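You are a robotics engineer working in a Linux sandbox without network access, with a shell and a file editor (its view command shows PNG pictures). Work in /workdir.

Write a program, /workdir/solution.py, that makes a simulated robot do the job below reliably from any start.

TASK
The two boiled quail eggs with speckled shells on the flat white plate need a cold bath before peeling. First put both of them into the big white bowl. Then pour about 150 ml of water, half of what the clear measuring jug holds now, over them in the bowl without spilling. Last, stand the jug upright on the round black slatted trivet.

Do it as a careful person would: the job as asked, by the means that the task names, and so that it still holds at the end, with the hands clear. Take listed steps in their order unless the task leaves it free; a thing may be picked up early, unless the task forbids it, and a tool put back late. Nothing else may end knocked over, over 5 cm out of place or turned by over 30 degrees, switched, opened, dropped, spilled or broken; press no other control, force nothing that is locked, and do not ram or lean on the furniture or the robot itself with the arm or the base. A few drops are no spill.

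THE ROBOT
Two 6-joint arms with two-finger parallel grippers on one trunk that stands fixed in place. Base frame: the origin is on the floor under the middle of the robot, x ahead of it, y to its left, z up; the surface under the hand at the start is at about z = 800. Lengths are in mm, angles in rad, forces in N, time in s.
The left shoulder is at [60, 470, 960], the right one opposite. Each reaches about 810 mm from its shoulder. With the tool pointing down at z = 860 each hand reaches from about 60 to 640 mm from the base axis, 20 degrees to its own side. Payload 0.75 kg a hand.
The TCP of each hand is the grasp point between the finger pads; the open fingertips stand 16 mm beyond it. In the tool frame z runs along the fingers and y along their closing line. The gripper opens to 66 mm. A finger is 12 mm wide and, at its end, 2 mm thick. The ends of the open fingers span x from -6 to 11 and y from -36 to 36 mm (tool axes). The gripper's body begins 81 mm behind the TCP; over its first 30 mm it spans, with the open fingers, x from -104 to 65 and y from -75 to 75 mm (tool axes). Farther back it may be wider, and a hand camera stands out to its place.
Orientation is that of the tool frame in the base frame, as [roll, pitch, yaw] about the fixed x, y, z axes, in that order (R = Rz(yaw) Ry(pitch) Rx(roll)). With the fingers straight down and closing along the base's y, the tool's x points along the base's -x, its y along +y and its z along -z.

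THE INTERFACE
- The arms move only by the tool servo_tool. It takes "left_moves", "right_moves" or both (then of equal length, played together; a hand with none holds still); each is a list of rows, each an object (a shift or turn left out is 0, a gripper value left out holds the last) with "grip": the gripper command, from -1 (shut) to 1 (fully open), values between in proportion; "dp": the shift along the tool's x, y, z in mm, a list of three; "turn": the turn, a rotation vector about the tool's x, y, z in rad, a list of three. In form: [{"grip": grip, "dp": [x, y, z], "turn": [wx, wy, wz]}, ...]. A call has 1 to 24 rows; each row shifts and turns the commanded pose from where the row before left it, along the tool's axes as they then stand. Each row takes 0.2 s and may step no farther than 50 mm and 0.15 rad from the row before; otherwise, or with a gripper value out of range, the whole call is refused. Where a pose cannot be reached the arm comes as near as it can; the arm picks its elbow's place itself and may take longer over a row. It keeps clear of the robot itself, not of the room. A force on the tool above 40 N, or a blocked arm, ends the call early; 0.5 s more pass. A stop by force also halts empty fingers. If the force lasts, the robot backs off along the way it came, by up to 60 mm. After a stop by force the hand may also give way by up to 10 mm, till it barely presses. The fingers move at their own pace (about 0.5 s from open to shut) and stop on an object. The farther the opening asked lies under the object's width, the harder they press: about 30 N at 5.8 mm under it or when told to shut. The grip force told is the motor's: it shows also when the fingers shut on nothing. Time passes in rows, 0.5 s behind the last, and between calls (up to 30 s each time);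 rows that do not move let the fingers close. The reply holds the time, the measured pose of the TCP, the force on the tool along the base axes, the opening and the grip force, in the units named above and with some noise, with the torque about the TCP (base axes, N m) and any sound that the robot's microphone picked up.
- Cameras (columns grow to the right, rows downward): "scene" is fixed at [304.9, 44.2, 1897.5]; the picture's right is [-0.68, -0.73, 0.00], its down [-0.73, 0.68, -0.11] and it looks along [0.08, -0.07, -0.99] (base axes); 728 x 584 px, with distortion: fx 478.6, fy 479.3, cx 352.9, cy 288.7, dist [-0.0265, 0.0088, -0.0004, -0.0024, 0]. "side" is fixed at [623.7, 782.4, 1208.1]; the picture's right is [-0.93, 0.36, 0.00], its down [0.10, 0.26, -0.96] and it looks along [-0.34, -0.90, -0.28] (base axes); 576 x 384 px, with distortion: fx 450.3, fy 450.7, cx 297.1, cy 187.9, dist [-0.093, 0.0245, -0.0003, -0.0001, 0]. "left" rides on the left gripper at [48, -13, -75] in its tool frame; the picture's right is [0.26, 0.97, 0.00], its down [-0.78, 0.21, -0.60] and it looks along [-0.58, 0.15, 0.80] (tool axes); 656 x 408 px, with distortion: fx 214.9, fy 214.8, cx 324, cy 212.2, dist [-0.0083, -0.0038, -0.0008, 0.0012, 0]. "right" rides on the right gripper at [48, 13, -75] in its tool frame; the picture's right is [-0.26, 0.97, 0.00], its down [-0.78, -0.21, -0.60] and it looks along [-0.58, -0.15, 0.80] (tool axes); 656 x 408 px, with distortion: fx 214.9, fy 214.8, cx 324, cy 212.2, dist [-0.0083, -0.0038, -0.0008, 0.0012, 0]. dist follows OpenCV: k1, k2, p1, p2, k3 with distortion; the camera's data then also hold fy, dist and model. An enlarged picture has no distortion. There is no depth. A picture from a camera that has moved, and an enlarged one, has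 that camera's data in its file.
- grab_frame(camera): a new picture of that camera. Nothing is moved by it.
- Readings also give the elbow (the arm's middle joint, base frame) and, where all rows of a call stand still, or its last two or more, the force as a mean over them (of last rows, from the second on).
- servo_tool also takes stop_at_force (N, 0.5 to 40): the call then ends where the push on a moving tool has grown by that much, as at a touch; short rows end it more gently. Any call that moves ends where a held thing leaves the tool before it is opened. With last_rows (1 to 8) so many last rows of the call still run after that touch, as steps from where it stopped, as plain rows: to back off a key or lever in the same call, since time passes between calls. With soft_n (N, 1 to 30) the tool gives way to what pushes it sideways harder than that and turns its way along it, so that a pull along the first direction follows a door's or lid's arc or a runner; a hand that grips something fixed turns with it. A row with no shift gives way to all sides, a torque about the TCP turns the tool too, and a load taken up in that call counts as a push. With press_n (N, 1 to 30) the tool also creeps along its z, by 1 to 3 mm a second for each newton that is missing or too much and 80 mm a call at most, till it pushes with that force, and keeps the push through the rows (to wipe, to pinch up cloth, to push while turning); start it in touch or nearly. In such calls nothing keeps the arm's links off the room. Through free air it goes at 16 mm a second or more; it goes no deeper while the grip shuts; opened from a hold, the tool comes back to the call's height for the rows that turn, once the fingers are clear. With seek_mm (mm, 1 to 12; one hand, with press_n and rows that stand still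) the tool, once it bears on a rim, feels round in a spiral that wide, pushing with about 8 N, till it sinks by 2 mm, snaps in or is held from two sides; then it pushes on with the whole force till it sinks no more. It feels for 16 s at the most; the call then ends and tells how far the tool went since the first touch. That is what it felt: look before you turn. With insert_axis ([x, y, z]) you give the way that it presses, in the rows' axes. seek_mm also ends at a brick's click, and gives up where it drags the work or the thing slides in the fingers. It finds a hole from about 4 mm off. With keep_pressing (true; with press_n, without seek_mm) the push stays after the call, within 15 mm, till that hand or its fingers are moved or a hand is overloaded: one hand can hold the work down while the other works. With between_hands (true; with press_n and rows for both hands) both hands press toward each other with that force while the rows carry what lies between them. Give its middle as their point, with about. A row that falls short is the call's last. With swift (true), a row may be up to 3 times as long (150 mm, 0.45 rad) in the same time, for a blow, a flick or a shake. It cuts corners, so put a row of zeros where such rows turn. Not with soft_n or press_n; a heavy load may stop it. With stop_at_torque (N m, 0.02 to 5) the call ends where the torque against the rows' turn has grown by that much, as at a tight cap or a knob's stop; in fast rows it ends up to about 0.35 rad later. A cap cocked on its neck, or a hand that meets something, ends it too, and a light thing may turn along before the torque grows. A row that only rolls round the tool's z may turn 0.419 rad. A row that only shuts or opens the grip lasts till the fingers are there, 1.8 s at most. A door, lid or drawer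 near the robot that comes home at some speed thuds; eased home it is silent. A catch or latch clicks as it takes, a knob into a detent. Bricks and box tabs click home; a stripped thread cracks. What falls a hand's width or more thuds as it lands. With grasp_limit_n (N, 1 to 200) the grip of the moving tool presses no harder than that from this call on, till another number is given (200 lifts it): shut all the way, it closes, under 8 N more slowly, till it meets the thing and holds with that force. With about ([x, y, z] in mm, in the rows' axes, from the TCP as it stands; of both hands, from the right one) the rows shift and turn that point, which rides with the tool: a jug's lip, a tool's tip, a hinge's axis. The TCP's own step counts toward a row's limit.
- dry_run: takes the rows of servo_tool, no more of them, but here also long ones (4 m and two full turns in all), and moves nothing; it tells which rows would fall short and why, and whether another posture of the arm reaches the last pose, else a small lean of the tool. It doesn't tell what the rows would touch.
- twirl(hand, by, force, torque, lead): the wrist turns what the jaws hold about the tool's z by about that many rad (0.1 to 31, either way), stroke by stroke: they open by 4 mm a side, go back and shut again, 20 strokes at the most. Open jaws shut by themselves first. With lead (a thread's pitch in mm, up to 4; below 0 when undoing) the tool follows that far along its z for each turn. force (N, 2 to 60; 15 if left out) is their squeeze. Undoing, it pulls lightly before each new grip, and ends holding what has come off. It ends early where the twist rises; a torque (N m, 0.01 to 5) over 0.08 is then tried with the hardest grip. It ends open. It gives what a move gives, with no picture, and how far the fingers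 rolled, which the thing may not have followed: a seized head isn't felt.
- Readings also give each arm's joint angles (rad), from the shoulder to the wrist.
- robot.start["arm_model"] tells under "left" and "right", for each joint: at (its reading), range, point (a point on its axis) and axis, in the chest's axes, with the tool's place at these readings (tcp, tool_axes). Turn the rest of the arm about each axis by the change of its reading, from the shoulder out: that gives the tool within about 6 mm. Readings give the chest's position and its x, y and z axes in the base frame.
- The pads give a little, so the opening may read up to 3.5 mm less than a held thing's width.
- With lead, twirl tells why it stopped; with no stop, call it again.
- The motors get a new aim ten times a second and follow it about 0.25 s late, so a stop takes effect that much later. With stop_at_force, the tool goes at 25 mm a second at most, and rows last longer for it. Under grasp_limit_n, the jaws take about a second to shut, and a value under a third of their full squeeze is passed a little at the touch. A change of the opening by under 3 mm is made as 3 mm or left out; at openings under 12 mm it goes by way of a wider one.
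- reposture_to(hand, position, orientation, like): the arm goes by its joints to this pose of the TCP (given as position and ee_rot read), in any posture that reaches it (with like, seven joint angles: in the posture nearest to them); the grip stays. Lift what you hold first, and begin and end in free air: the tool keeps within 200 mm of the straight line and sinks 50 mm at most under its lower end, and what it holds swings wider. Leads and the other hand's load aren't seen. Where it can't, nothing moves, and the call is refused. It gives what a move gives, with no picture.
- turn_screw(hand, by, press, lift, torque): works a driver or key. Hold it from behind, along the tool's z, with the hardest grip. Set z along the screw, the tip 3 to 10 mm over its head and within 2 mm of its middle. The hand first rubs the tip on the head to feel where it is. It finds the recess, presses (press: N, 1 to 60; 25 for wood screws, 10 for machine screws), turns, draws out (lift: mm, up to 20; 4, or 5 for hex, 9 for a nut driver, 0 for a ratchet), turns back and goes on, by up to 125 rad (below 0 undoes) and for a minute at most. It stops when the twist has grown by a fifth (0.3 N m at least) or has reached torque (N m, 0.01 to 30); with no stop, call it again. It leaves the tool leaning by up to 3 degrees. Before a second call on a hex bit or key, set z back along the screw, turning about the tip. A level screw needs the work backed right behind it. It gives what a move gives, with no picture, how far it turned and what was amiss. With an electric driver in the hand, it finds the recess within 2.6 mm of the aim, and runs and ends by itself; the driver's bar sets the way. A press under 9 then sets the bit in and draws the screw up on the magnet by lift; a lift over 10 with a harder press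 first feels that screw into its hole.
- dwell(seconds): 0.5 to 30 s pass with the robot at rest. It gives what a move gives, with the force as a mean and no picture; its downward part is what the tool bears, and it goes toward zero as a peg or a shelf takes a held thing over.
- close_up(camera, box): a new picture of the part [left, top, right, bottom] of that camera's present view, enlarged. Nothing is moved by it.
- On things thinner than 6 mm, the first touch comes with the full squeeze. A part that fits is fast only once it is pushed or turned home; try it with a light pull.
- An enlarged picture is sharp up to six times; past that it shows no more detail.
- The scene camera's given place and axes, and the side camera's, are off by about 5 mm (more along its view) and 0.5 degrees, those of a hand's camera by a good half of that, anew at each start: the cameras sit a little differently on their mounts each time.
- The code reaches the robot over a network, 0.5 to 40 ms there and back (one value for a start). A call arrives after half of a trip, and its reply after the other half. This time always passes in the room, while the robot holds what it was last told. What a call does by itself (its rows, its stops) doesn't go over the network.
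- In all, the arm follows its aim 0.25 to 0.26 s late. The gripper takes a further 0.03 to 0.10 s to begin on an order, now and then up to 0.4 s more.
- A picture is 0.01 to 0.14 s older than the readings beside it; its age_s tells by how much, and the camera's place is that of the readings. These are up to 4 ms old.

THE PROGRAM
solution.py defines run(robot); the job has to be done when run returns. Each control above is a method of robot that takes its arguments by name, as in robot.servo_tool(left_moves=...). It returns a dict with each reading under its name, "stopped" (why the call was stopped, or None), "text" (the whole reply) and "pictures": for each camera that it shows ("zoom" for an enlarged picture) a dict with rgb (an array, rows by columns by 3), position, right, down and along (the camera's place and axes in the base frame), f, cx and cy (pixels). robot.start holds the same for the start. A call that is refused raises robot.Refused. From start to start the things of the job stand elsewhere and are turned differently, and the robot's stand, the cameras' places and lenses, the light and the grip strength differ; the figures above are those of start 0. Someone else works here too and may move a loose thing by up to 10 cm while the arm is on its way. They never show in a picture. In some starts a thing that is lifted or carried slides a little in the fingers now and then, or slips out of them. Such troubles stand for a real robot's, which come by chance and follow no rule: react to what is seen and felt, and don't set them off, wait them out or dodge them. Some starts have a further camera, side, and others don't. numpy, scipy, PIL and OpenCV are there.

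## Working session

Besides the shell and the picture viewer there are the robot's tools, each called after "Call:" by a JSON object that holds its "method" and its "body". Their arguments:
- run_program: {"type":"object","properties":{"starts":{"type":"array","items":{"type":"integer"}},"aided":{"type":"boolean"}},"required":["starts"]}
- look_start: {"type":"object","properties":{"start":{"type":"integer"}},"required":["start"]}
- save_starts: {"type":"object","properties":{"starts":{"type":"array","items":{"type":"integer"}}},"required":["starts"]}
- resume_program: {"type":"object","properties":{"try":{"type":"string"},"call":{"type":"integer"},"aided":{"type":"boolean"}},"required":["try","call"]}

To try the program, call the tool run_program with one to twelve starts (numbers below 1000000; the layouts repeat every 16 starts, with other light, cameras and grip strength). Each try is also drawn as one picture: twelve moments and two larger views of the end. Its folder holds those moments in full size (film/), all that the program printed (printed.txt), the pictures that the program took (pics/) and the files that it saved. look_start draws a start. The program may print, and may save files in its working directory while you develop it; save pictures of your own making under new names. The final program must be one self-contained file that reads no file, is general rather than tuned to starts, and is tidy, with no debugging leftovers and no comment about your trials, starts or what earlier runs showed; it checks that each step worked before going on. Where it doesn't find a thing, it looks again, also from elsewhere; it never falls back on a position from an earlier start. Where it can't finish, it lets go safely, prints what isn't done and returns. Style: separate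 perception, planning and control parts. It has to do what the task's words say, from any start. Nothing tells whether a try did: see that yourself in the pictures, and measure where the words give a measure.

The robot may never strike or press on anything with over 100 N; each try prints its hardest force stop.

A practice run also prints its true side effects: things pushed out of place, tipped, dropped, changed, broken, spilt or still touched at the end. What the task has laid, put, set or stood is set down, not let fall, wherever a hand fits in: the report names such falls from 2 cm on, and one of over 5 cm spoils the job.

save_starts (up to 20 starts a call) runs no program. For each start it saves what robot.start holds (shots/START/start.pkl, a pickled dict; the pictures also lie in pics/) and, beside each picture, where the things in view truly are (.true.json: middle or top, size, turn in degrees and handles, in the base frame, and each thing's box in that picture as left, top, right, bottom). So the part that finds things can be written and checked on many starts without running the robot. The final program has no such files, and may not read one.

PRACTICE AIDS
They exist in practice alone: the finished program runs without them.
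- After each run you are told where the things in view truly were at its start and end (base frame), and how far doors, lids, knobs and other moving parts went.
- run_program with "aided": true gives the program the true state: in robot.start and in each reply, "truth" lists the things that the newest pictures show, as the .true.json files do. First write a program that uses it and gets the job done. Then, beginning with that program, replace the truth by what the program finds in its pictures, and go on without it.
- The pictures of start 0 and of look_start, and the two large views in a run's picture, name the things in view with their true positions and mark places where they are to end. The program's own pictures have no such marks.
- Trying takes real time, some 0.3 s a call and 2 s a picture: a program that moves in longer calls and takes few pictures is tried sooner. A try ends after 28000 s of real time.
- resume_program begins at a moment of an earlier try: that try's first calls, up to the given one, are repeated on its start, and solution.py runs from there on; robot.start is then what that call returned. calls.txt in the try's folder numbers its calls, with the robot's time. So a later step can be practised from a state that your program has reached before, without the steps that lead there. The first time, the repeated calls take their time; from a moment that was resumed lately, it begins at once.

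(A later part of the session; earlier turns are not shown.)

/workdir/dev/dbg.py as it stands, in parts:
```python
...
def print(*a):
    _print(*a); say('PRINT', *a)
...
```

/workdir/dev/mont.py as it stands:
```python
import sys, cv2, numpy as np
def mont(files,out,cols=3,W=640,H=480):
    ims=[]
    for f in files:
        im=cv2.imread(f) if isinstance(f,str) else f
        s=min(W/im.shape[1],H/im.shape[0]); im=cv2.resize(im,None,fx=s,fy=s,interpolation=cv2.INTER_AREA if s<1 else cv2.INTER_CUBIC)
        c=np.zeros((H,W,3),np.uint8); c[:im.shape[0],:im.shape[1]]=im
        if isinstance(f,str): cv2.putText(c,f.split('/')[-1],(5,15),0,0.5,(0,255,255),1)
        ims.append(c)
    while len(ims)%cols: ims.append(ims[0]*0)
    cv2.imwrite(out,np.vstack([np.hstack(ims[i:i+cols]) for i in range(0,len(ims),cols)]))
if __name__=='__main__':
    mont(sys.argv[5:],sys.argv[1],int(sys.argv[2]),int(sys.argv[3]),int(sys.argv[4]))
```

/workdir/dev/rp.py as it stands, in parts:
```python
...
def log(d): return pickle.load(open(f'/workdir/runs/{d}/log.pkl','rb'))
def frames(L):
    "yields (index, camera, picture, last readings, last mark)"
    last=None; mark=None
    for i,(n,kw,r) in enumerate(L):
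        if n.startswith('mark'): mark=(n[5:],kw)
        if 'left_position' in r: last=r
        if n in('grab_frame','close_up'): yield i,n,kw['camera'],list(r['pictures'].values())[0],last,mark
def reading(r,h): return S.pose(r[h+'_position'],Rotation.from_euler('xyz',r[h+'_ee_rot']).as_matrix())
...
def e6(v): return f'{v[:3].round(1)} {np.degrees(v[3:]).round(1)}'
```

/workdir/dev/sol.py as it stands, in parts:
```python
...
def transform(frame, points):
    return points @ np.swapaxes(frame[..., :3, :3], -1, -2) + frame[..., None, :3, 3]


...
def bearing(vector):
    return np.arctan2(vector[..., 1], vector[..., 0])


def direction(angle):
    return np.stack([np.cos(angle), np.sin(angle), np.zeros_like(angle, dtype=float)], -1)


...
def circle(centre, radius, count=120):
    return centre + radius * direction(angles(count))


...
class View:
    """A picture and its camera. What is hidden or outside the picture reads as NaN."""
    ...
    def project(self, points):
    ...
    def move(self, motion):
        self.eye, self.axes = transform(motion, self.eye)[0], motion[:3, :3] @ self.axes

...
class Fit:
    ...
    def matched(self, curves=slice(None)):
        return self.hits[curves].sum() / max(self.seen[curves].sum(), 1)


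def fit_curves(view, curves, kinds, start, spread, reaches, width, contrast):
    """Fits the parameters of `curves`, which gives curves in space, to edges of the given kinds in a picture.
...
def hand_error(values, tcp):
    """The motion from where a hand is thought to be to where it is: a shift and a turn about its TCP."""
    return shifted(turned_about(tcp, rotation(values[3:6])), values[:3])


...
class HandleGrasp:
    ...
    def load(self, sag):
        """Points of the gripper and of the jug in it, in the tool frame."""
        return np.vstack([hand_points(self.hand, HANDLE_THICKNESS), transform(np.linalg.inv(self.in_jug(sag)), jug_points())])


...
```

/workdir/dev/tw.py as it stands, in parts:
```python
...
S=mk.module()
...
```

```bash
cd /workdir/dev; cat mt2.py; cat dbg.py; cat rp.py; cat ed.py; cat v.py
```

```text
"bundle adjustment of the finger outline and the camera mounts"
from rp import *
import glob,os,copy
from scipy.optimize import least_squares
from scipy.sparse import lil_matrix
data=[]  # (key, view in tool frame, opening)
for d in sorted(glob.glob('/workdir/runs/02[1-3]*')):
    run=os.path.basename(d); L=log(run)
    for h in ('left','right'):
        st=L[0][2]; items=[(st['pictures'][h],st)]; seen=set()
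        for i,n,cam,p,last,mark in frames(L):
            if cam==h and n=='grab_frame' and last[h+'_gripper_force']<1.5:
                k=round(last[h+'_grip_width']/8)
                if k not in seen: seen.add(k); items.append((p,last))
        for p,r in items:
            v=S.View(p); v.move(np.linalg.inv(reading(r,h))); data.append(((run,h),v,r[h+'_grip_width']))
print(len(data))
def curves(g,opening):
    out=[]
    for side in (-1,1):
        up=np.linspace((g[2],g[3],-12),(g[0],g[1],13),20); tip=np.linspace((6,g[4],g[5]),(-2,g[10],g[11]),6); low=np.linspace((g[6],g[7],13),(g[8],g[9],-25),20)
        out+=[((c+(0,opening/2,0))*(1,side,1))[::-side] for c in (up,tip,low)]
    return out
g=np.array([8.4,2.5,13.6,12.5,0,16,-3,0,-16,3,0,16.]); g0=g.copy()
keys=sorted({k for k,_,_ in data}); M={k:np.zeros(6) for k in keys}
def moved(m,v,c): return S.transform(np.linalg.inv(S.hand_error(m,v.eye)),c)
SP=np.array([2.5,2,3,.006,.006,.006])
def onefit(v,o,start,reaches):
    return S.fit_curves(v,lambda m:[moved(m,v,c) for c in curves(g,o)],6*['drop'],start,SP,reaches,0.5,0.15)
for it,reach in enumerate((7,4,2.5,1.5,1.2,1.0)):
    obs=[]
    for k,v,o in data:
        cs=[moved(M[k],v,c) for c in curves(g,o)]
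        tr=[S.trace(v.tone,v.project(c),reach*2.2,1.0,'drop') for c in cs]
        f,n,s=(np.concatenate(x) for x in zip(*tr)); good=np.nan_to_num(s)>0.2
        obs.append((np.nan_to_num(f),n,good))
    def miss(gg,m,v,o,ob):
        f,n,good=ob; return good*((v.project(moved(m,v,np.vstack(curves(gg,o))))-f)*n).sum(1)
    n=12+6*len(keys)
    for _ in range(4):
        A=np.zeros((n,n)); b=np.zeros(n); sl=max(reach/3,0.4)
        for (k,v,o),ob in zip(data,obs):
            x=np.r_[g,M[k]]; st=np.r_[np.full(15,.01),np.full(3,1e-4)]
            e=miss(g,M[k],v,o,ob); J=np.array([(miss((x+d)[:12],(x+d)[12:],v,o,ob)-e)/d.sum() for d in np.diag(st)]).T
            w=0.25/sl**2/(1+(e/sl)**2); idx=np.r_[:12,12+6*keys.index(k)+np.arange(6)]
            A[np.ix_(idx,idx)]+=J.T@(w[:,None]*J); b[idx]+=J.T@(w*e)
        x=np.r_[g,np.ravel([M[k] for k in keys])]; pr=1/np.r_[np.full(12,4.),np.tile(SP,len(keys))]**2; pr[[4,10]]=4; pr[[5,11]]=1
        x-=np.linalg.solve(A+np.diag(pr),b+pr*(x-np.r_[g0,np.zeros(n-12)]))
        g=x[:12]; M=dict(zip(keys,x[12:].reshape(-1,6)))
    e=np.array([miss(g,M[k],v,o,ob) for (k,v,o),ob in zip(data,obs)]); gd=np.array([ob[2] for ob in obs])
    print(reach,g,'good',gd.mean().round(2),'med',np.median(abs(e[gd])).round(2),flush=True)
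ms=np.array([M[k] for k in keys]); print('mean',e6(ms.mean(0)),'std',e6(ms.std(0)))
print('per point',np.array([np.median(e[gd[:,j],j]) for j in range(92)]).round(1))
pickle.dump((g,M),open('mount.pkl','wb'))
for k in keys:
    v=[v for kk,v,_ in data if kk==k][0]; print(k,e6(M[k]),'at tcp',S.hand_error(M[k],v.eye)[:3,3].round(1))
import pickle, traceback, time as _time
np.set_printoptions(precision=2, suppress=True, linewidth=200)
LOG = []; LINES = []
_print = print
def say(*a):
    LINES.append(f'[{sum(not n.startswith("mark") for n, _, _ in LOG) - 1}] ' + ' '.join(str(x) for x in a))
def print(*a):
    _print(*a); say('PRINT', *a)
class Spy:
    def __init__(s, robot):
        s._r = robot; s.start = robot.start; s.Refused = robot.Refused; s.n = 0
        LOG.append(('start', {}, robot.start))
    def __getattr__(s, name):
        f = getattr(s._r, name)
        def call(**kw):
            r = f(**kw); s.n += 1
            LOG.append((name, kw, r))
            if r.get('stopped'): say('   STOP', r['stopped'])
            for l in r.get('text', '').split('\n'):
                if any(k in l for k in ('short', 'sound', 'out of reach')): say('   TEXT', l[:200])
            return r
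        return call
def plain(v):
    if hasattr(v, '__dataclass_fields__'): return {a: plain(b) for a, b in vars(v).items()}
    if isinstance(v, list): return [plain(x) for x in v]
    return v
def mark(tag, **kw): LOG.append(('mark:' + tag, {k: plain(v) for k, v in kw.items()}, {}))
def dump():
    pickle.dump(LOG, open('log.pkl', 'wb')); open('trace.txt', 'w').write('\n'.join(LINES) + '\n')
def true(name):
    return [t for t in LOG[[i for i, x in enumerate(LOG) if not x[0].startswith('mark')][-1]][2].get('truth', []) if name in t['name']]
def traced(cls, name, after=None, before=None):
    f = getattr(cls, name)
    def g(self, *a, **k):
        if before: before(self, *a, **k)
        r = f(self, *a, **k)
        if after: after(self, r, *a, **k)
        return r
    setattr(cls, name, g)
def e6(v): return f'{v[:3].round(1)} {np.degrees(v[3:]).round(1)}'
def legs(found):
    c, l = found
    if l is None: return 'NONE'
    return f'{c:.2f} {l.grasp} pour {None if l.heading is None else round(np.degrees(l.heading))} rest {l.rest[:3, 3].round()} {np.degrees(bearing(l.rest[:3, 0])):.0f} h {l.height}'
def jugs(arm):
    t = true('jug'); g = getattr(arm, 'grasp', None)
    if not t or g is None or not arm.holds_handle(): return ''
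    j = arm.pose @ np.linalg.inv(g.in_jug(SAG)); t = t[0]
    return f'| jug off {(np.array(t["centre"]) - transform(j, np.array([-15, 0, 72.]))[0]).round()} tilt true {t.get("tilt")} bel {np.degrees(np.arccos(j[2, 2])):.1f} dyaw {np.degrees(wrap(np.radians(t["yaw"]) + np.pi - bearing(j[:3, 0]))):.0f}'
traced(Arm, 'correct', lambda s, r, *a: say('  error', s.hand, e6(s.error), 'at', s.tcp.round()))
traced(Arm, 'reach', lambda s, r, goal, *a, **k: say('  reach', goal[:3, 3].round(), 'miss', e6(s.miss(goal)), 'lag', s.lag[:3].round(), 'w', s.opening))
traced(Arm, 'close', lambda s, r, *a: say('  closed', s.opening))
traced(Arm, 'sight_dish', lambda s, r, c, rad: mark('dish', centre=c, radius=rad, ok=r, hand=s.hand))
traced(Job, 'egg_seen', lambda s, r, view, egg, within: say('  egg shift', (r.centre-egg.centre).round(1), round(np.degrees(wrap(2*(r.yaw-egg.yaw))/2))))
traced(Job, 'survey', lambda s, r: (mark('survey', world=s.world), say('SURVEY bowl', s.world.bowl.round(), 'plate', s.world.plate.round(), 'trivet', s.world.trivet.round(), 'jug', s.world.jug[:3, 3].round(), round(np.degrees(bearing(s.world.jug[:3, 0]))), 'eggs', [e.centre[:2].round() for e in s.world.eggs], 'cups', len(s.world.cups))))
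traced(Job, 'pick_egg', before=lambda s, arm, egg, h, p: say('PICK', arm.hand, egg.centre.round(), round(h, 2), p))
traced(Job, 'see_jug', lambda s, r, arm, afresh: say('  content', round(s.content)), lambda s, arm, afresh: mark('jug', world=s.world, afresh=afresh, error=arm.error, hand=arm.hand))
traced(Job, 'measure_water', lambda s, r: say('  water', round(s.poured), *[jugs(a) for a in s.arms.values()]), lambda s: mark('water', bowl=s.world.bowl))
traced(Job, 'bowl_has_moved', lambda s, r: say('  bowl moved', r))
traced(Job, 'follow_up', lambda s, r: say('  follow_up', r, *[jugs(a) for a in s.arms.values()]), lambda s: mark('follow', world=s.world))
traced(Job, 'let_go', before=lambda s, arm, j: say('  let go at', j[:3, 3].round(), 'lag', arm.lag[:3].round(), jugs(arm)))
traced(Job, 'see_held_jug', lambda s, r, arm: say('  held', e6(arm.error), jugs(arm)), lambda s, arm: (say('  before', e6(arm.error)), mark('held', jug=arm.jug)))
traced(JugPlanner, 'plan', lambda s, r, *a: say('PLAN', legs(r)))
traced(JugPlanner, 'plan_on', lambda s, r, *a: say('PLAN ON', legs(r)))
_run = run
def run(robot):
    try: _run(Spy(robot))
    except Exception:
        traceback.print_exc(); say(traceback.format_exc())
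    dump()
from tw import *
import cv2
from mont import mont
from scipy.spatial.transform import Rotation
np.set_printoptions(precision=2,suppress=True,linewidth=200)
def log(d): return pickle.load(open(f'/workdir/runs/{d}/log.pkl','rb'))
def frames(L):
    "yields (index, camera, picture, last readings, last mark)"
    last=None; mark=None
    for i,(n,kw,r) in enumerate(L):
        if n.startswith('mark'): mark=(n[5:],kw)
        if 'left_position' in r: last=r
        if n in('grab_frame','close_up'): yield i,n,kw['camera'],list(r['pictures'].values())[0],last,mark
def reading(r,h): return S.pose(r[h+'_position'],Rotation.from_euler('xyz',r[h+'_ee_rot']).as_matrix())
def handview(p,r,h):
    v=S.View(p)
    for s in (-1,1): v.hide(S.transform(reading(r,h),S.finger_points(r[h+'_grip_width'],s)[:-4]))
    return v
def bgr(v,p=None,g=1):
    im=np.nan_to_num(v.rgb,nan=-1); 
    if p is not None: im=np.where(im<0,p['rgb']*.7+np.array([0,0,50]),im)
    return np.clip(255*(np.maximum(im[...,::-1],0)/255)**g,0,255).astype(np.uint8).copy()
def dots(im,v,P,c=(0,0,255),r=1):
    for q in v.project(P):
        if np.isfinite(q).all() and abs(q).max()<1e4: cv2.circle(im,tuple(q.round().astype(int)),r,c,-1)
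def e6(v): return f'{v[:3].round(1)} {np.degrees(v[3:]).round(1)}'
def sub(path, old, new):
    s=open(path).read(); assert s.count(old)==1,(path,old[:40],s.count(old)); open(path,'w').write(s.replace(old,new))
def between(path, a, b, new):
    s=open(path).read(); i=s.index(a); j=s.index(b,i) if b else len(s); open(path,'w').write(s[:i]+new+s[j:])
H,G,P,L,C=['/workdir/dev/src/'+f for f in ('00_head.py','10_geometry.py','20_perception.py','30_planning.py','40_control.py')]
from rp import *
import sys
"v.py run cols W H n1 n2 ... : pictures by call number"
def calls(L): return [x for x in L if not x[0].startswith('mark')]
if __name__=='__main__':
    ims=[]
    cols,W,Hh=map(int,sys.argv[1:4])
    for a in sys.argv[4:]:
        if not a.isdigit(): C=calls(log(a)); run=a; continue
        p=list(C[int(a)][2]['pictures'].values())[0]; im=np.ascontiguousarray(p['rgb'][...,::-1]); cv2.putText(im,f'{run} {a}',(5,20),0,.6,(0,255,255),1); ims.append(im)
    mont(ims,'m.png',cols,W,Hh)
```

```bash
cd /workdir/dev; cat mt1.py; cat gs.py; python - <<'E'
from rp import *
g,M=pickle.load(open('mount.pkl','rb'))
print(g)
for k in M: print(k,e6(M[k]))
E
```

```text
from rp import *
import glob
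ims=[]
for run in ['023_start48','023_start49','023_start50','023_start57','023_start58','023_start63']:
    st=log(run)[0][2]
    for h in ('right','left'):
        v=S.View(st['pictures'][h])
        T=S.pose(st[h+'_position'],S.Rotation.from_euler('xyz',st[h+'_ee_rot']).as_matrix())
        im=(255*(v.rgb[...,::-1]/255)**0.55).astype(np.uint8)
        k=3
        im=cv2.resize(im,None,fx=k,fy=k,interpolation=cv2.INTER_CUBIC)
        for side in (-1,1):
            for p in v.project(S.transform(T,S.finger_points(st[h+'_grip_width'],side)))[:16]:
                cv2.circle(im,tuple(((p+.5)*k-.5).astype(int)),2,(0,0,255),-1)
        print(run,h,S.transform(np.linalg.inv(T),v.eye).round(1),v.focal,v.middle,st[h+'_grip_width'])
        if h=='right': ims.append(im[k*110:k*330,k*130:k*520])
mont(ims,'m.png',2,975,550)
import pickle,sys,glob,re,numpy as np
np.set_printoptions(precision=1,suppress=True,linewidth=220)
def jug(r):
    t=[x for x in r.get('truth',[]) if 'jug' in x['name']]
    return t[0] if t else None
for d in sorted(sum((glob.glob(f'/workdir/runs/{p}*') for p in sys.argv[1:]),[])):
    try: L=[x for x in pickle.load(open(d+'/log.pkl','rb')) if not x[0].startswith('mark')]
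    except Exception: continue
    plans=[(int(re.match(r'\[(\d+)',l).group(1)),re.search(r"side=(.*?), pitch=(.*?), skew=(.*?), flip=(\w+)",l)) for l in open(d+'/trace.txt') if 'PLAN' in l and 'NONE' not in l]
    for i,(n,kw,r) in enumerate(L):
        if kw.get('grasp_limit_n')==200:
            h='left' if 'left_moves' in kw else 'right'
            p=[m for k,m in plans if k<i][-1]
            a,b=jug(L[i-4][2]),jug(L[i+1][2])
            mv=(np.array(b['centre'])-a['centre'])[:2] if a and b else None
            loc=None
            if mv is not None:
                y=np.radians(a['yaw']); loc=np.array([mv@[np.cos(y),np.sin(y)],mv@[-np.sin(y),np.cos(y)]])
            nxt=[x[2] for x in L[i+2:i+8] if h+'_grip_width' in x[2]]
            print(d.split('/')[-1],i,h[0],p.groups(),'g',L[i+1][2][h+'_gripper_force'],'w',L[i+1][2][h+'_grip_width'],'moved',loc,'dyaw',b['yaw']-a['yaw'] if a and b else None,'then',[(x[h+'_grip_width'],jug(x) and jug(x)['tilt']) for x in nxt[:3]])
[  8.19   2.04  13.37  12.58   0.34  16.22  -3.37   0.42 -17.76   4.55   0.16  15.71]
('021_start1', 'left') [-0.2  0.6 -1.3] [-0.  -0.   0.1]
('021_start1', 'right') [0.7 1.4 1.8] [ 0.2 -0.   0.3]
('021_start2', 'left') [1.8 2.5 2.6] [-0.2  0.  -0. ]
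('021_start2', 'right') [0.1 0.  4.1] [-0.   0.2 -0.3]
('021_start3', 'left') [-0.5 -0.4  4.4] [-0.2 -0.   0.1]
('021_start3', 'right') [ 3.2 -0.2 -3.7] [-0.1  0.1 -0.1]
('021_start4', 'left') [ 0.5 -0.6 -1.4] [ 0.1 -0.   0.1]
('021_start4', 'right') [ 0.8 -0.3 -0.5] [-0.   0.2  0.1]
('021_start5', 'left') [-3.5  2.3  1.5] [-0.2  0.1  0.1]
('021_start5', 'right') [-1.9 -1.   4. ] [-0.3 -0.  -0.1]
('021_start7', 'left') [-1.4  0.4  1.6] [ 0.1 -0.1 -0.4]
('021_start7', 'right') [ 0.1 -1.4  0.6] [-0.1 -0.1 -0.2]
('022_start32', 'left') [ 1.9 -0.6 -6.6] [ 0.  -0.1  0.5]
('022_start32', 'right') [-1.8  2.3  4. ] [ 0.2 -0.  -0.1]
('022_start34', 'left') [-1.   0.5  2.3] [0.1 0.1 0.4]
('022_start34', 'right') [ 3.5 -1.4 -2.3] [ 0.3  0.2 -0.4]
('022_start35', 'left') [ 2.2  1.4 -1.5] [-0.  -0.2 -0.2]
('022_start35', 'right') [ 3.1  0.8 -1.9] [-0.2 -0.  -0.2]
('022_start37', 'left') [-1.6  1.5 -2. ] [-0.1  0.   0.3]
('022_start37', 'right') [-0.1 -1.4  5.4] [ 0.4 -0.1 -0. ]
('022_start38', 'left') [-2.1 -0.2 -0. ] [ 0.   0.1 -0.4]
('022_start38', 'right') [ 2.9  0.1 -1.7] [-0.2 -0.   0.3]
('022_start40', 'left') [ 0.8 -1.3 -4. ] [ 0.   0.1 -0. ]
('022_start40', 'right') [-2.6 -1.5  3.6] [ 0.1 -0.2  0. ]
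('022_start41', 'left') [0.4 2.9 1.2] [-0.1 -0.  -0.1]
('022_start41', 'right') [ 3.1 -0.9 -1.1] [0.2 0.1 0.1]
('022_start42', 'left') [ 2.8  1.4 -2.5] [-0.1 -0.  -0. ]
('022_start42', 'right') [-4.4 -0.   9.7] [-0.1  0.2 -0.3]
('022_start43', 'left') [ 2.  -0.6 -1.6] [-0.1  0.  -0.2]
('022_start43', 'right') [0.4 0.3 1.6] [ 0.1 -0.1  0.2]
('022_start44', 'left') [-3.7  0.6  2.3] [-0.  0.  0.]
('022_start44', 'right') [ 1.2 -0.3 -1. ] [ 0.2 -0.   0.2]
('022_start45', 'left') [-1.2 -0.1  2.6] [0.  0.2 0.1]
('022_start45', 'right') [-4.5 -1.7  5.7] [-0.1  0.1  0.1]
('022_start46', 'left') [-0.7 -0.7 -2.5] [-0.1 -0.   0.1]
('022_start46', 'right') [ 1.5 -0.7  8.1] [-0.3 -0.  -0.1]
('023_start48', 'left') [ 2.1 -0.8  0.8] [ 0.3  0.1 -0.5]
('023_start48', 'right') [ 1.1 -1.7 -4.2] [ 0.6 -0.1 -0.6]
('023_start49', 'left') [ 1.3  1.3 -5.5] [-0.  -0.1  0.3]
('023_start49', 'right') [-1.1  1.5 -0.1] [-0.  -0.1 -0.2]
('023_start50', 'left') [-0.4  4.  -2.8] [-0.1 -0.3  0. ]
('023_start50', 'right') [ 1.4  1.  -2.6] [ 0.2 -0.   0. ]
('023_start51', 'left') [ 2.6 -3.4  2.4] [-0.1  0.1 -0.2]
('023_start51', 'right') [ 2.4 -0.2 -2. ] [ 0.1  0.  -0.1]
('023_start52', 'left') [-0.4 -4.3 -2.6] [-0.   0.   0.3]
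('023_start52', 'right') [ 0.1 -1.7  2.2] [-0.3  0.1 -0.1]
('023_start53', 'left') [-1.6 -0.  -0.5] [0.1 0.1 0.5]
('023_start53', 'right') [ 2.2 -1.2 -0.9] [ 0.5 -0.   0.1]
('023_start54', 'left') [-3.3  3.4  2.8] [-0.2 -0.1  0.3]
('023_start54', 'right') [-1.3 -0.6  2.5] [ 0.  -0.2  0.6]
('023_start55', 'left') [ 0.3  1.5 -5.4] [-0.2 -0.   0.3]
('023_start55', 'right') [ 0.4 -1.   2.8] [-0.1  0.  -0.1]
('023_start56', 'left') [ 3.  -0.8 -6.4] [ 0.2  0.1 -0.2]
('023_start56', 'right') [-1.4 -2.4 -4.5] [-0.3 -0.1  0.6]
('023_start57', 'left') [-1.9  4.3 -3.9] [-0.1 -0.1 -0.3]
('023_start57', 'right') [-6.7  0.5  2.6] [-0.  -0.1 -0. ]
('023_start58', 'left') [ 3.6  0.  -3. ] [-0.2  0.   0.1]
('023_start58', 'right') [-1.4  1.   2.8] [ 0.1 -0.3  0.1]
('023_start63', 'left') [-4.2 -1.3 -4. ] [ 0.1 -0.1 -0.2]
('023_start63', 'right') [ 3.  -1.8 -1.5] [0. 0. 0.]
```

```bash
cd /workdir/dev; python gs.py 021 022 023; ls /workdir/runs | tail -30
```

```text
021_start1 77 r ('1', '0.96', '0.0', 'False') g 23.1 w 9.9 moved [-0.9 -1.8] dyaw -1.0 then [(10.5, 0), (10.8, 3), (10.8, 5)]
021_start1 120 l ('1', '0.96', '0.0', 'True') g 23.1 w 9.0 moved [ 2. -2.] dyaw 1.0 then [(9.3, 7), (9.6, 7), (9.6, 4)]
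021_start3 79 r ('1', '0.87', '0.0', 'False') g 20.4 w 9.9 moved [-0.8 -6.4] dyaw -4.0 then [(11.5, 5), (11.5, 6), (11.5, 7)]
021_start4 76 r ('-1', '0.87', '0.0', 'False') g 33.4 w 9.7 moved [0.1 3.2] dyaw 1.0 then [(9.9, 1), (9.9, 2), (9.7, 4)]
021_start5 79 r ('-1', '0.87', '0.0', 'False') g 28.4 w 9.9 moved [ 3.1 -0.3] dyaw 1.0 then [(9.6, 3), (9.6, 1), (9.9, 1)]
021_start5 126 l ('-1', '0.96', '-0.12', 'False') g 28.1 w 9.6 moved [3.9 3.1] dyaw -1.0 then [(9.6, 2), (9.6, 6), (9.6, 8)]
021_start7 76 r ('1', '0.87', '0.0', 'False') g 33.4 w 9.7 moved [ 1.8 -1.3] dyaw 0.0 then [(9.7, 2), (9.7, 4), (9.7, 4)]
022_start32 83 r ('1', '0.87', '0.0', 'True') g 20.8 w 9.6 moved [ 2. -0.] dyaw 0.0 then [(10.0, 4), (10.0, 3), (10.0, 2)]
022_start34 165 r ('1', '0.87', '0.0', 'True') g 33.2 w 10.0 moved [-3.9 -5.1] dyaw -3.0 then [(9.6, 2), (9.6, 2), (9.6, 2)]
022_start35 81 r ('1', '0.87', '0.0', 'False') g 32.9 w 9.7 moved [-0.8 -4.9] dyaw -4.0 then [(9.7, 2), (9.7, 2), (9.7, 1)]
022_start37 82 r ('-1', '1.08', '0.12', 'False') g 33.2 w 9.8 moved [-3.1  0.3] dyaw 0.0 then [(9.6, 2), (9.6, 1), (9.8, 2)]
022_start38 158 r ('-1', '0.87', '0.0', 'False') g 26.5 w 9.9 moved [0.6 1.3] dyaw 1.0 then [(9.5, 1), (9.5, 1), (9.9, 8)]
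022_start41 82 r ('1', '0.96', '0.0', 'True') g 32.4 w 9.8 moved [ 0.2 -8.1] dyaw 0.0 then [(9.6, 3), (9.8, 5), (9.0, 3)]
022_start43 81 r ('1', '0.87', '0.0', 'False') g 33.1 w 9.6 moved [ 0.8 -1.2] dyaw -2.0 then [(9.4, 6), (9.4, 5), (9.4, 3)]
022_start44 91 r ('1', '0.96', '0.0', 'True') g 31.1 w 9.5 moved [ 2.5 -3.3] dyaw 1.0 then [(9.5, 5), (9.7, 5), (9.7, 5)]
022_start45 79 r ('1', '0.96', '0.0', 'False') g 32.7 w 9.7 moved [1.  0.2] dyaw 0.0 then [(9.5, 5), (9.5, 3), (9.6, 1)]
022_start45 124 l ('-1', '0.87', '0.12', 'False') g 33.0 w 9.8 moved [0. 0.] dyaw 1.0 then [(9.6, 3), (10.0, 2), (9.8, 1)]
022_start46 79 r ('-1', '0.96', '0.0', 'False') g 33.0 w 9.8 moved [-0.7  0.7] dyaw 1.0 then [(9.8, 1), (9.8, 1), (9.8, 3)]
023_start48 82 r ('1', '0.87', '0.0', 'True') g 25.0 w 9.6 moved [-2. -4.] dyaw -1.0 then [(10.2, 4), (10.2, 3), (10.2, 1)]
023_start49 80 r ('1', '0.96', '0.0', 'False') g 32.8 w 9.9 moved [-1.5 -4.9] dyaw -1.0 then [(9.6, 2), (9.6, 2), (9.9, 5)]
023_start49 123 r ('1', '0.96', '0.0', 'False') g 33.1 w 9.6 moved [-3.8 -5.1] dyaw 0.0 then [(9.6, 2), (9.6, 1), (9.6, 2)]
023_start49 184 l ('-1', '0.87', '0.12', 'False') g 33.5 w 9.3 moved [2. 0.] dyaw 0.0 then [(9.0, 7), (9.0, 5), (8.7, 4)]
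023_start50 83 r ('1', '0.87', '0.0', 'True') g 25.9 w 9.9 moved [-1.7 -5.6] dyaw -2.0 then [(9.5, 2), (9.5, 2), (10.3, 3)]
023_start51 81 r ('1', '0.87', '0.0', 'False') g 22.0 w 10.1 moved [-0.8 -4.9] dyaw -4.0 then [(10.1, 4), (10.1, 5), (10.1, 6)]
023_start52 80 r ('-1', '0.87', '0.0', 'False') g 20.2 w 10.1 moved [-1.5  1.7] dyaw 1.0 then [(11.2, 3), (11.4, 4), (11.4, 7)]
023_start53 82 r ('-1', '0.87', '0.0', 'False') g 33.0 w 9.7 moved [-1.6  2.7] dyaw 2.0 then [(9.5, 1), (9.5, 3), (9.5, 3)]
023_start53 172 l ('-1', '1.08', '-0.12', 'False') g 33.0 w 9.7 moved [1.9 3.7] dyaw 1.0 then [(9.5, 3), (9.5, 2), (9.5, 3)]
023_start54 83 r ('-1', '0.87', '0.0', 'False') g 29.7 w 9.8 moved [-0.3  0.9] dyaw 1.0 then [(9.6, 2), (9.6, 2), (9.8, 7)]
023_start55 80 r ('1', '0.87', '0.0', 'False') g 33.1 w 9.6 moved [ 0.8 -1.2] dyaw 0.0 then [(9.6, 2), (9.6, 5), (9.6, 4)]
023_start56 139 r ('1', '0.87', '0.0', 'False') g 32.9 w 9.0 moved [ 1.3 -0.6] dyaw -1.0 then [(9.0, 1), (9.0, 3), (9.0, 2)]
023_start57 82 r ('1', '0.96', '0.0', 'True') g 29.2 w 8.5 moved [  7.4 -14.2] dyaw 4.0 then [(8.7, 2), (9.0, 2), (9.0, 2)]
023_start58 97 r ('-1', '0.87', '0.0', 'False') g 20.9 w 8.6 moved [-7.1  2.9] dyaw 2.0 then [(9.6, 16), (0.0, 0), (0.0, 0)]
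023_start58 119 r ('-1', '0.87', '0.0', 'False') g 21.1 w 9.6 moved [-1.3  2.5] dyaw 2.0 then [(10.6, 5), (0.0, 87), (0.0, 86)]
023_start63 80 r ('-1', '0.96', '0.0', 'False') g 33.2 w 9.7 moved [-3.3  5.8] dyaw 1.0 then [(9.5, 2), (9.5, 0), (9.5, 3)]
021_start7
022_start32
022_start34
022_start35
022_start37
022_start38
022_start40
022_start41
022_start42
022_start43
022_start44
022_start45
022_start46
023_start48
023_start49
023_start50
023_start51
023_start52
023_start53
023_start54
023_start55
023_start56
023_start57
023_start58
023_start63
024_start58
025_start58
026_start58
027_start58
028_start58
```

```bash
cd /workdir/dev; cat > mt3.py <<'E'
from rp import *
import glob,re,os
g,M=pickle.load(open('mount.pkl','rb'))
def jug(r):
    t=[x for x in r.get('truth',[]) if 'jug' in x['name']]
    return t[0] if t else None
rows=[]
for d in sorted(glob.glob('/workdir/runs/02[1-3]*')):
    run=os.path.basename(d)
    L=[x for x in log(run) if not x[0].startswith('mark')]
    for i,(n,kw,r) in enumerate(L):
        if kw.get('grasp_limit_n')==200:
            h='left' if 'left_moves' in kw else 'right'
            a,b=jug(L[i-4][2]),jug(L[i+1][2])
            if not(a and b): continue
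            T=reading(r,h); mv=np.r_[(np.array(b['centre'])-a['centre'])[:2],0]
            eye=np.array([48,13*(1 if h=='right' else -1),-75.])
            e=S.hand_error(M[run,h],eye)[:3,3]   # true place of what the camera takes for the tcp
            w=-T[:3,:3]@e  # where the true tcp is relative to believed
            fw=S.direction(S.bearing(T[:3,2])); sd=T[:3,1]
            rows.append((mv@sd,w@sd,mv@fw,w@fw,w[2],L[i+1][2][h+'_grip_width'],w@T[:3,2]))
            print(run,h,np.round(rows[-1],1))
R=np.array(rows); print(np.corrcoef(R.T).round(2)); print(np.polyfit(R[:,1],R[:,0],1),np.polyfit(R[:,3],R[:,2],1))
E
python mt3.py
```

```text
021_start1 right [-1.  -1.   1.7 -1.   1.6  9.9 -1.7]
021_start1 left [-2.1 -0.5  1.9  1.2 -0.5  9.   1.3]
021_start3 right [-1.  -0.   6.3  4.9  0.1  9.9  3.6]
021_start4 right [0.2 0.4 3.2 1.  0.6 9.7 0.4]
021_start5 right [-3.1  0.5 -0.4 -4.3  1.   9.9 -4. ]
021_start5 left [-3.4 -2.4  3.5 -3.4 -2.1  9.6 -1.5]
021_start7 right [ 1.9  1.1  1.2 -0.5  0.3  9.7 -0.6]
022_start32 right [-2.  -2.1 -0.  -1.9  3.9  9.6 -3.9]
022_start34 right [ 4.1  1.5  4.7 -0.6 -4.3 10.   2.3]
022_start35 right [-0.8 -1.3  5.   3.4  1.   9.7  1.9]
022_start37 right [ 3.1  1.9  0.5 -4.7  2.3  9.8 -5.3]
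022_start38 right [-0.5 -0.   1.3  3.3  1.   9.9  1.7]
022_start41 right [-0.4  1.2  8.1 -0.9 -3.3  9.8  1. ]
022_start43 right [ 0.8 -0.1  1.1 -1.   1.2  9.6 -1.5]
022_start44 right [-2.5  0.7  3.4  0.1 -1.6  9.5  1. ]
022_start45 right [ 1.   1.7 -0.3 -7.2 -0.1  9.7 -5.7]
022_start45 left [ 0.   0.3  0.  -2.7  1.   9.8 -2.7]
022_start46 right [ 0.7  0.2  0.7 -5.8  5.8  9.8 -8.1]
023_start48 right [ 1.9  1.9  4.1  2.9 -3.4  9.6  4.4]
023_start49 right [-1.5 -1.7  4.8 -0.7 -1.2  9.9  0.1]
023_start49 right [-3.5 -1.7  5.2 -0.6 -1.1  9.6  0.1]
023_start49 left [-2.  -1.1 -0.2  4.8 -2.9  9.3  5.6]
023_start50 right [ 1.9 -0.7  5.4  1.1 -2.8  9.9  2.6]
023_start51 right [-0.9  0.3  4.9  3.1  0.5 10.1  2. ]
023_start52 right [ 1.6  1.2  1.6 -1.6  1.6 10.1 -2.3]
023_start53 right [1.8 1.9 2.7 2.3 1.1 9.7 1. ]
023_start53 left [-1.4  0.6  3.8 -0.4 -1.5  9.7  0.4]
023_start54 right [ 0.4  1.2  0.9 -2.6  0.7  9.8 -2.4]
023_start55 right [ 0.9  0.8  1.1 -1.8  2.3  9.6 -2.9]
023_start56 right [ 1.3  2.6  0.7  2.8 -3.8  9.   4.5]
023_start57 right [-7.8 -0.6 13.9  1.7  7.   8.5 -2.5]
023_start58 right [ 7.2 -0.8  2.7 -3.1  0.3  8.6 -2.6]
023_start58 right [ 1.5 -0.8  2.5 -3.1  0.3  9.6 -2.6]
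023_start63 right [3.5 1.9 5.8 3.  1.7 9.7 1.5]
[[ 1.    0.48 -0.33 -0.15 -0.21  0.14 -0.01]
 [ 0.48  1.   -0.13 -0.   -0.14  0.15  0.07]
 [-0.33 -0.13  1.    0.4   0.04 -0.24  0.3 ]
 [-0.15 -0.    0.4   1.   -0.26 -0.11  0.88]
 [-0.21 -0.14  0.04 -0.26  1.   -0.13 -0.68]
 [ 0.14  0.15 -0.24 -0.11 -0.13  1.   -0.04]
 [-0.01  0.07  0.3   0.88 -0.68 -0.04  1.  ]]
[ 0.99 -0.21] [0.39 3.14]
```

```bash
cd /workdir/dev; cat > mt4.py <<'E'
from rp import *
import glob,os,time
g,M=pickle.load(open('mount.pkl','rb'))
def curves(opening):
    out=[]
    for side in (-1,1):
        up=np.linspace((g[2],g[3],-12),(g[0],g[1],13),20); tip=np.linspace((6,g[4],g[5]),(-2,g[10],g[11]),6); low=np.linspace((g[6],g[7],13),(g[8],g[9],-25),20)
        out+=[((c+(0,opening/2,0))*(1,side,1))[::-side] for c in (up,tip,low)]
    return out
SP=np.array([2.5,2,3,.006,.006,.006])
def moved(m,v,c): return S.transform(np.linalg.inv(S.hand_error(m,v.eye)),c)
ims=[];res=[]
for d in sorted(glob.glob('/workdir/runs/023*')):
    run=os.path.basename(d); L=log(run)
    for h in ('left','right'):
        st=L[0][2]; items=[(0,st['pictures'][h],st)]
        for i,n,cam,p,last,mark in frames(L):
            if cam==h and n=='grab_frame' and last[h+'_gripper_force']<1.5: items.append((i,p,last))
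        out=[]
        for i,p,r in items:
            v=S.View(p); v.move(np.linalg.inv(reading(r,h))); o=r[h+'_grip_width']; t=time.time()
            cs=curves(o)
            f=S.fit_curves(v,lambda m:[moved(m,v,c) for c in cs],6*['drop'],np.zeros(6),SP,(8,5,3,1.5,1.2),0.5,0.15)
            e=S.hand_error(f.values,v.eye)[:3,3]
            out.append(f'{o:.0f}:{f.matched():.2f}{e.round(0).astype(int)}')
            res.append((o,f.matched(),*(e-S.hand_error(M[run,h],v.eye)[:3,3])))
            if i==0 and h=='right':
                k=3; im=cv2.resize((255*(v.rgb[...,::-1]/255)**0.6).astype(np.uint8),None,fx=k,fy=k,interpolation=cv2.INTER_CUBIC)
                for q in v.project(moved(f.values,v,np.vstack(cs))): cv2.circle(im,tuple(((q+.5)*k-.5).astype(int)),2,(0,0,255),-1)
                ims.append(im[k*120:k*300,k*150:k*500])
        print(run[4:],h[0],S.hand_error(M[run,h],v.eye)[:3,3].round(1),*out)
print(time.time()-t)
mont(ims,'m.png',3,660,340)
E
python mt4.py
```

```text
start48 l [ 2.4 -0.7  1. ] 66:0.72[ 2 -1  1] 44:0.74[1 1 7] 44:0.79[1 1 7] 44:0.52[ 1  1 -1] 44:0.67[ 1  1 -1]
start48 r [ 0.8 -1.9 -4.4] 66:0.66[ 1 -2 -3] 28:0.41[-2 -3  1] 28:0.33[ 3  4 -6]
start49 l [ 1.1  1.  -5.6] 66:0.66[ 1  0 -5] 44:0.93[ 3  1 -5] 44:1.00[ 3  1 -5] 44:0.40[1 2 2] 44:0.99[ 1  2 -5] 28:0.89[ 0  1 -4] 28:0.88[-2  4  2] 28:0.85[ 0  1 -4] 28:0.90[-2  3  2]
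start49 r [-1.3  1.7 -0.1] 66:1.00[-1  2  0] 28:0.80[ 0  2 -2] 28:0.84[-1  1  3] 28:0.84[-2  2  4] 28:0.90[-1  2  4]
start50 l [-0.7  4.  -3.1] 66:0.76[-1  4 -2] 44:0.63[-4  7  5] 44:0.90[-2  4 -2]
start50 r [ 1.4  0.7 -2.6] 66:0.80[ 1  1 -3] 44:0.70[-4  2  9] 44:0.57[-1 -1  3] 29:0.45[-1  0  2] 29:0.38[2 1 6]
start51 l [ 2.8 -3.1  2.5] 66:0.73[ 3 -3  2] 44:0.32[ 3 -4 10] 44:0.55[ 6 -3 -7] 44:0.45[ 2 -3  8] 44:0.66[-1 -1  7]
start51 r [ 2.4 -0.3 -2. ] 66:0.79[2 0 0] 28:0.84[ 2  0 -1] 28:0.86[ 1 -1  3]
start52 l [-0.5 -4.5 -2.6] 66:0.68[-1 -5 -1] 44:0.40[ 3 -2 -8] 44:0.78[-1 -4 -1] 44:0.67[-1 -1  3] 44:0.54[ 1 -3 -2]
start52 r [ 0.2 -1.2  2.3] 66:0.75[ 0 -1  3] 28:0.86[ 0 -2  7] 28:0.83[ 2 -1  2]
start53 l [-1.5 -0.6 -0.4] 66:0.62[-2 -1  1] 44:0.82[-1  1  0] 44:0.98[-1  1  1] 44:0.45[-3  0  0] 44:0.65[-3 -1  1] 28:0.89[-5  1  8] 28:0.86[-5  1  8]
start53 r [ 2.2 -1.8 -1. ] 66:0.89[ 2 -2 -1] 28:0.79[ 1 -3  3] 28:0.68[-6 -2 19]
start54 l [-3.5  3.4  2.7] 66:0.66[-3  3  3] 44:0.50[-3  4  3] 44:0.83[-3  3  3]
start54 r [-1.4 -1.1  2.4] 66:0.61[-1 -1  2] 44:0.58[-5  1 17] 44:0.71[-6  0 13] 28:0.82[-3 -2  7] 28:0.40[ 0  5 -8]
start55 l [ 0.1  1.6 -5.5] 66:0.71[ 0  1 -2] 44:0.70[-3  1 -3] 44:0.98[-3  1 -3] 44:0.79[ 0  3 -3] 44:1.00[ 0  2 -3]
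start55 r [ 0.4 -0.8  2.9] 66:0.86[0 0 3] 28:0.84[1 0 1] 28:0.89[-1 -2  8]
start56 l [ 3.1 -1.  -6.3] 66:0.65[1 2 1] 44:0.63[-1 -2  6] 44:0.85[ 5 -1 -6]
start56 r [-1.4 -2.5 -4.5] 66:0.57[-2 -2 -3] 44:0.30[ 0 -3  3] 44:0.79[-4 -5  4] 44:0.55[-2 -3 -3] 44:0.82[-5 -5  5] 28:0.40[-4 -4  2] 28:0.30[-1 -2  2] 28:0.91[-3 -4  2] 28:0.90[-2 -3  3]
start57 l [-2.   4.7 -4. ] 66:0.76[-2  5 -5] 44:0.46[ 0  4 -5] 44:0.68[-3  6  2] 44:0.48[-2  5 10] 44:0.85[ 0  2 -5]
start57 r [-6.8  0.6  2.5] 66:0.86[-8  1  5] 28:0.59[-7  0  3] 28:0.34[ 1  5 -8]
start58 l [ 3.6  0.1 -3. ] 66:0.60[ 4  0 -3] 44:0.67[1 3 2] 44:0.79[ 3  1 -3] 66:0.48[ 4  0 -3] 66:0.36[ 6  0 -2] 66:0.70[ 3  0 -3] 66:0.72[ 3  0 -3] 66:0.71[ 3  0 -3] 66:0.76[ 3  0 -3] 66:0.50[ 4  0 -4] 66:0.41[ 5 -1 -5] 66:0.72[ 3  0 -3] 66:0.72[ 3  0 -3] 66:0.75[ 3 -1 -3] 66:0.77[ 3  0 -3] 66:0.55[ 4  0 -3] 66:0.53[ 4 -1 -3] 66:0.72[ 3  0 -3] 66:0.68[ 3  1 -3] 66:0.78[ 3  0 -3] 66:0.74[ 3  0 -3] 66:0.51[ 4  0 -4] 66:0.53[ 4 -1 -3] 66:0.70[ 3  0 -3] 66:0.71[ 3  1 -3] 66:0.75[ 3 -1 -3] 66:0.79[ 3  0 -3] 66:0.51[ 4  0 -3] 66:0.46[ 4 -1 -3] 66:0.72[ 3  0 -3] 66:0.71[ 3  1 -3] 66:0.74[ 2 -1 -3] 66:0.76[ 3  0 -3]
start58 r [-1.7  0.8  2.6] 66:0.80[-2  1  3] 44:0.55[-1  1  1] 44:0.67[-1  1  1] 29:0.93[-1  1  2] 29:0.92[-1  1  2] 29:0.99[-1  0  1] 28:0.80[-4 -1  7] 28:0.85[-1  1  2] 66:0.95[-2  1  3] 66:0.96[-2  1  3] 66:0.82[-2  1  2] 66:0.83[-2  0  3] 66:0.89[-3  1  3] 66:0.89[-3  0  3] 66:0.95[-2  1  3] 66:0.93[-2  1  3] 66:0.76[-2  0  3] 66:0.82[-2  0  3] 66:0.88[-2  1  3] 66:0.90[-3  0  3] 66:0.95[-2  1  3] 66:0.93[-2  2  3] 66:0.79[-2  1  3] 66:0.80[-2  0  3] 66:0.90[-2  1  3] 66:0.91[-2  0  3] 66:0.95[-2  1  3] 66:0.95[-2  2  3] 66:0.80[-2  0  3] 66:0.80[-2  0  3] 66:0.91[-3  1  3] 66:0.92[-3  0  3] 66:0.96[-2  1  3] 66:0.95[-2  1  3] 66:0.82[-3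  1  3] 66:0.83[-3  0  3] 66:0.90[-3  1  3] 66:0.91[-3  0  3]
start63 l [-4.4 -1.2 -4.1] 66:0.72[-7 -2 -3] 44:0.87[-4 -1 -4] 44:0.99[-4 -1 -3] 44:0.67[-4 -3 -4] 44:0.98[-5 -3 -4]
start63 r [ 3.  -1.9 -1.5] 66:0.93[ 3 -2 -2] 28:0.86[ 1 -3  5] 28:0.91[ 1 -3  6]
0.07114171981811523
```

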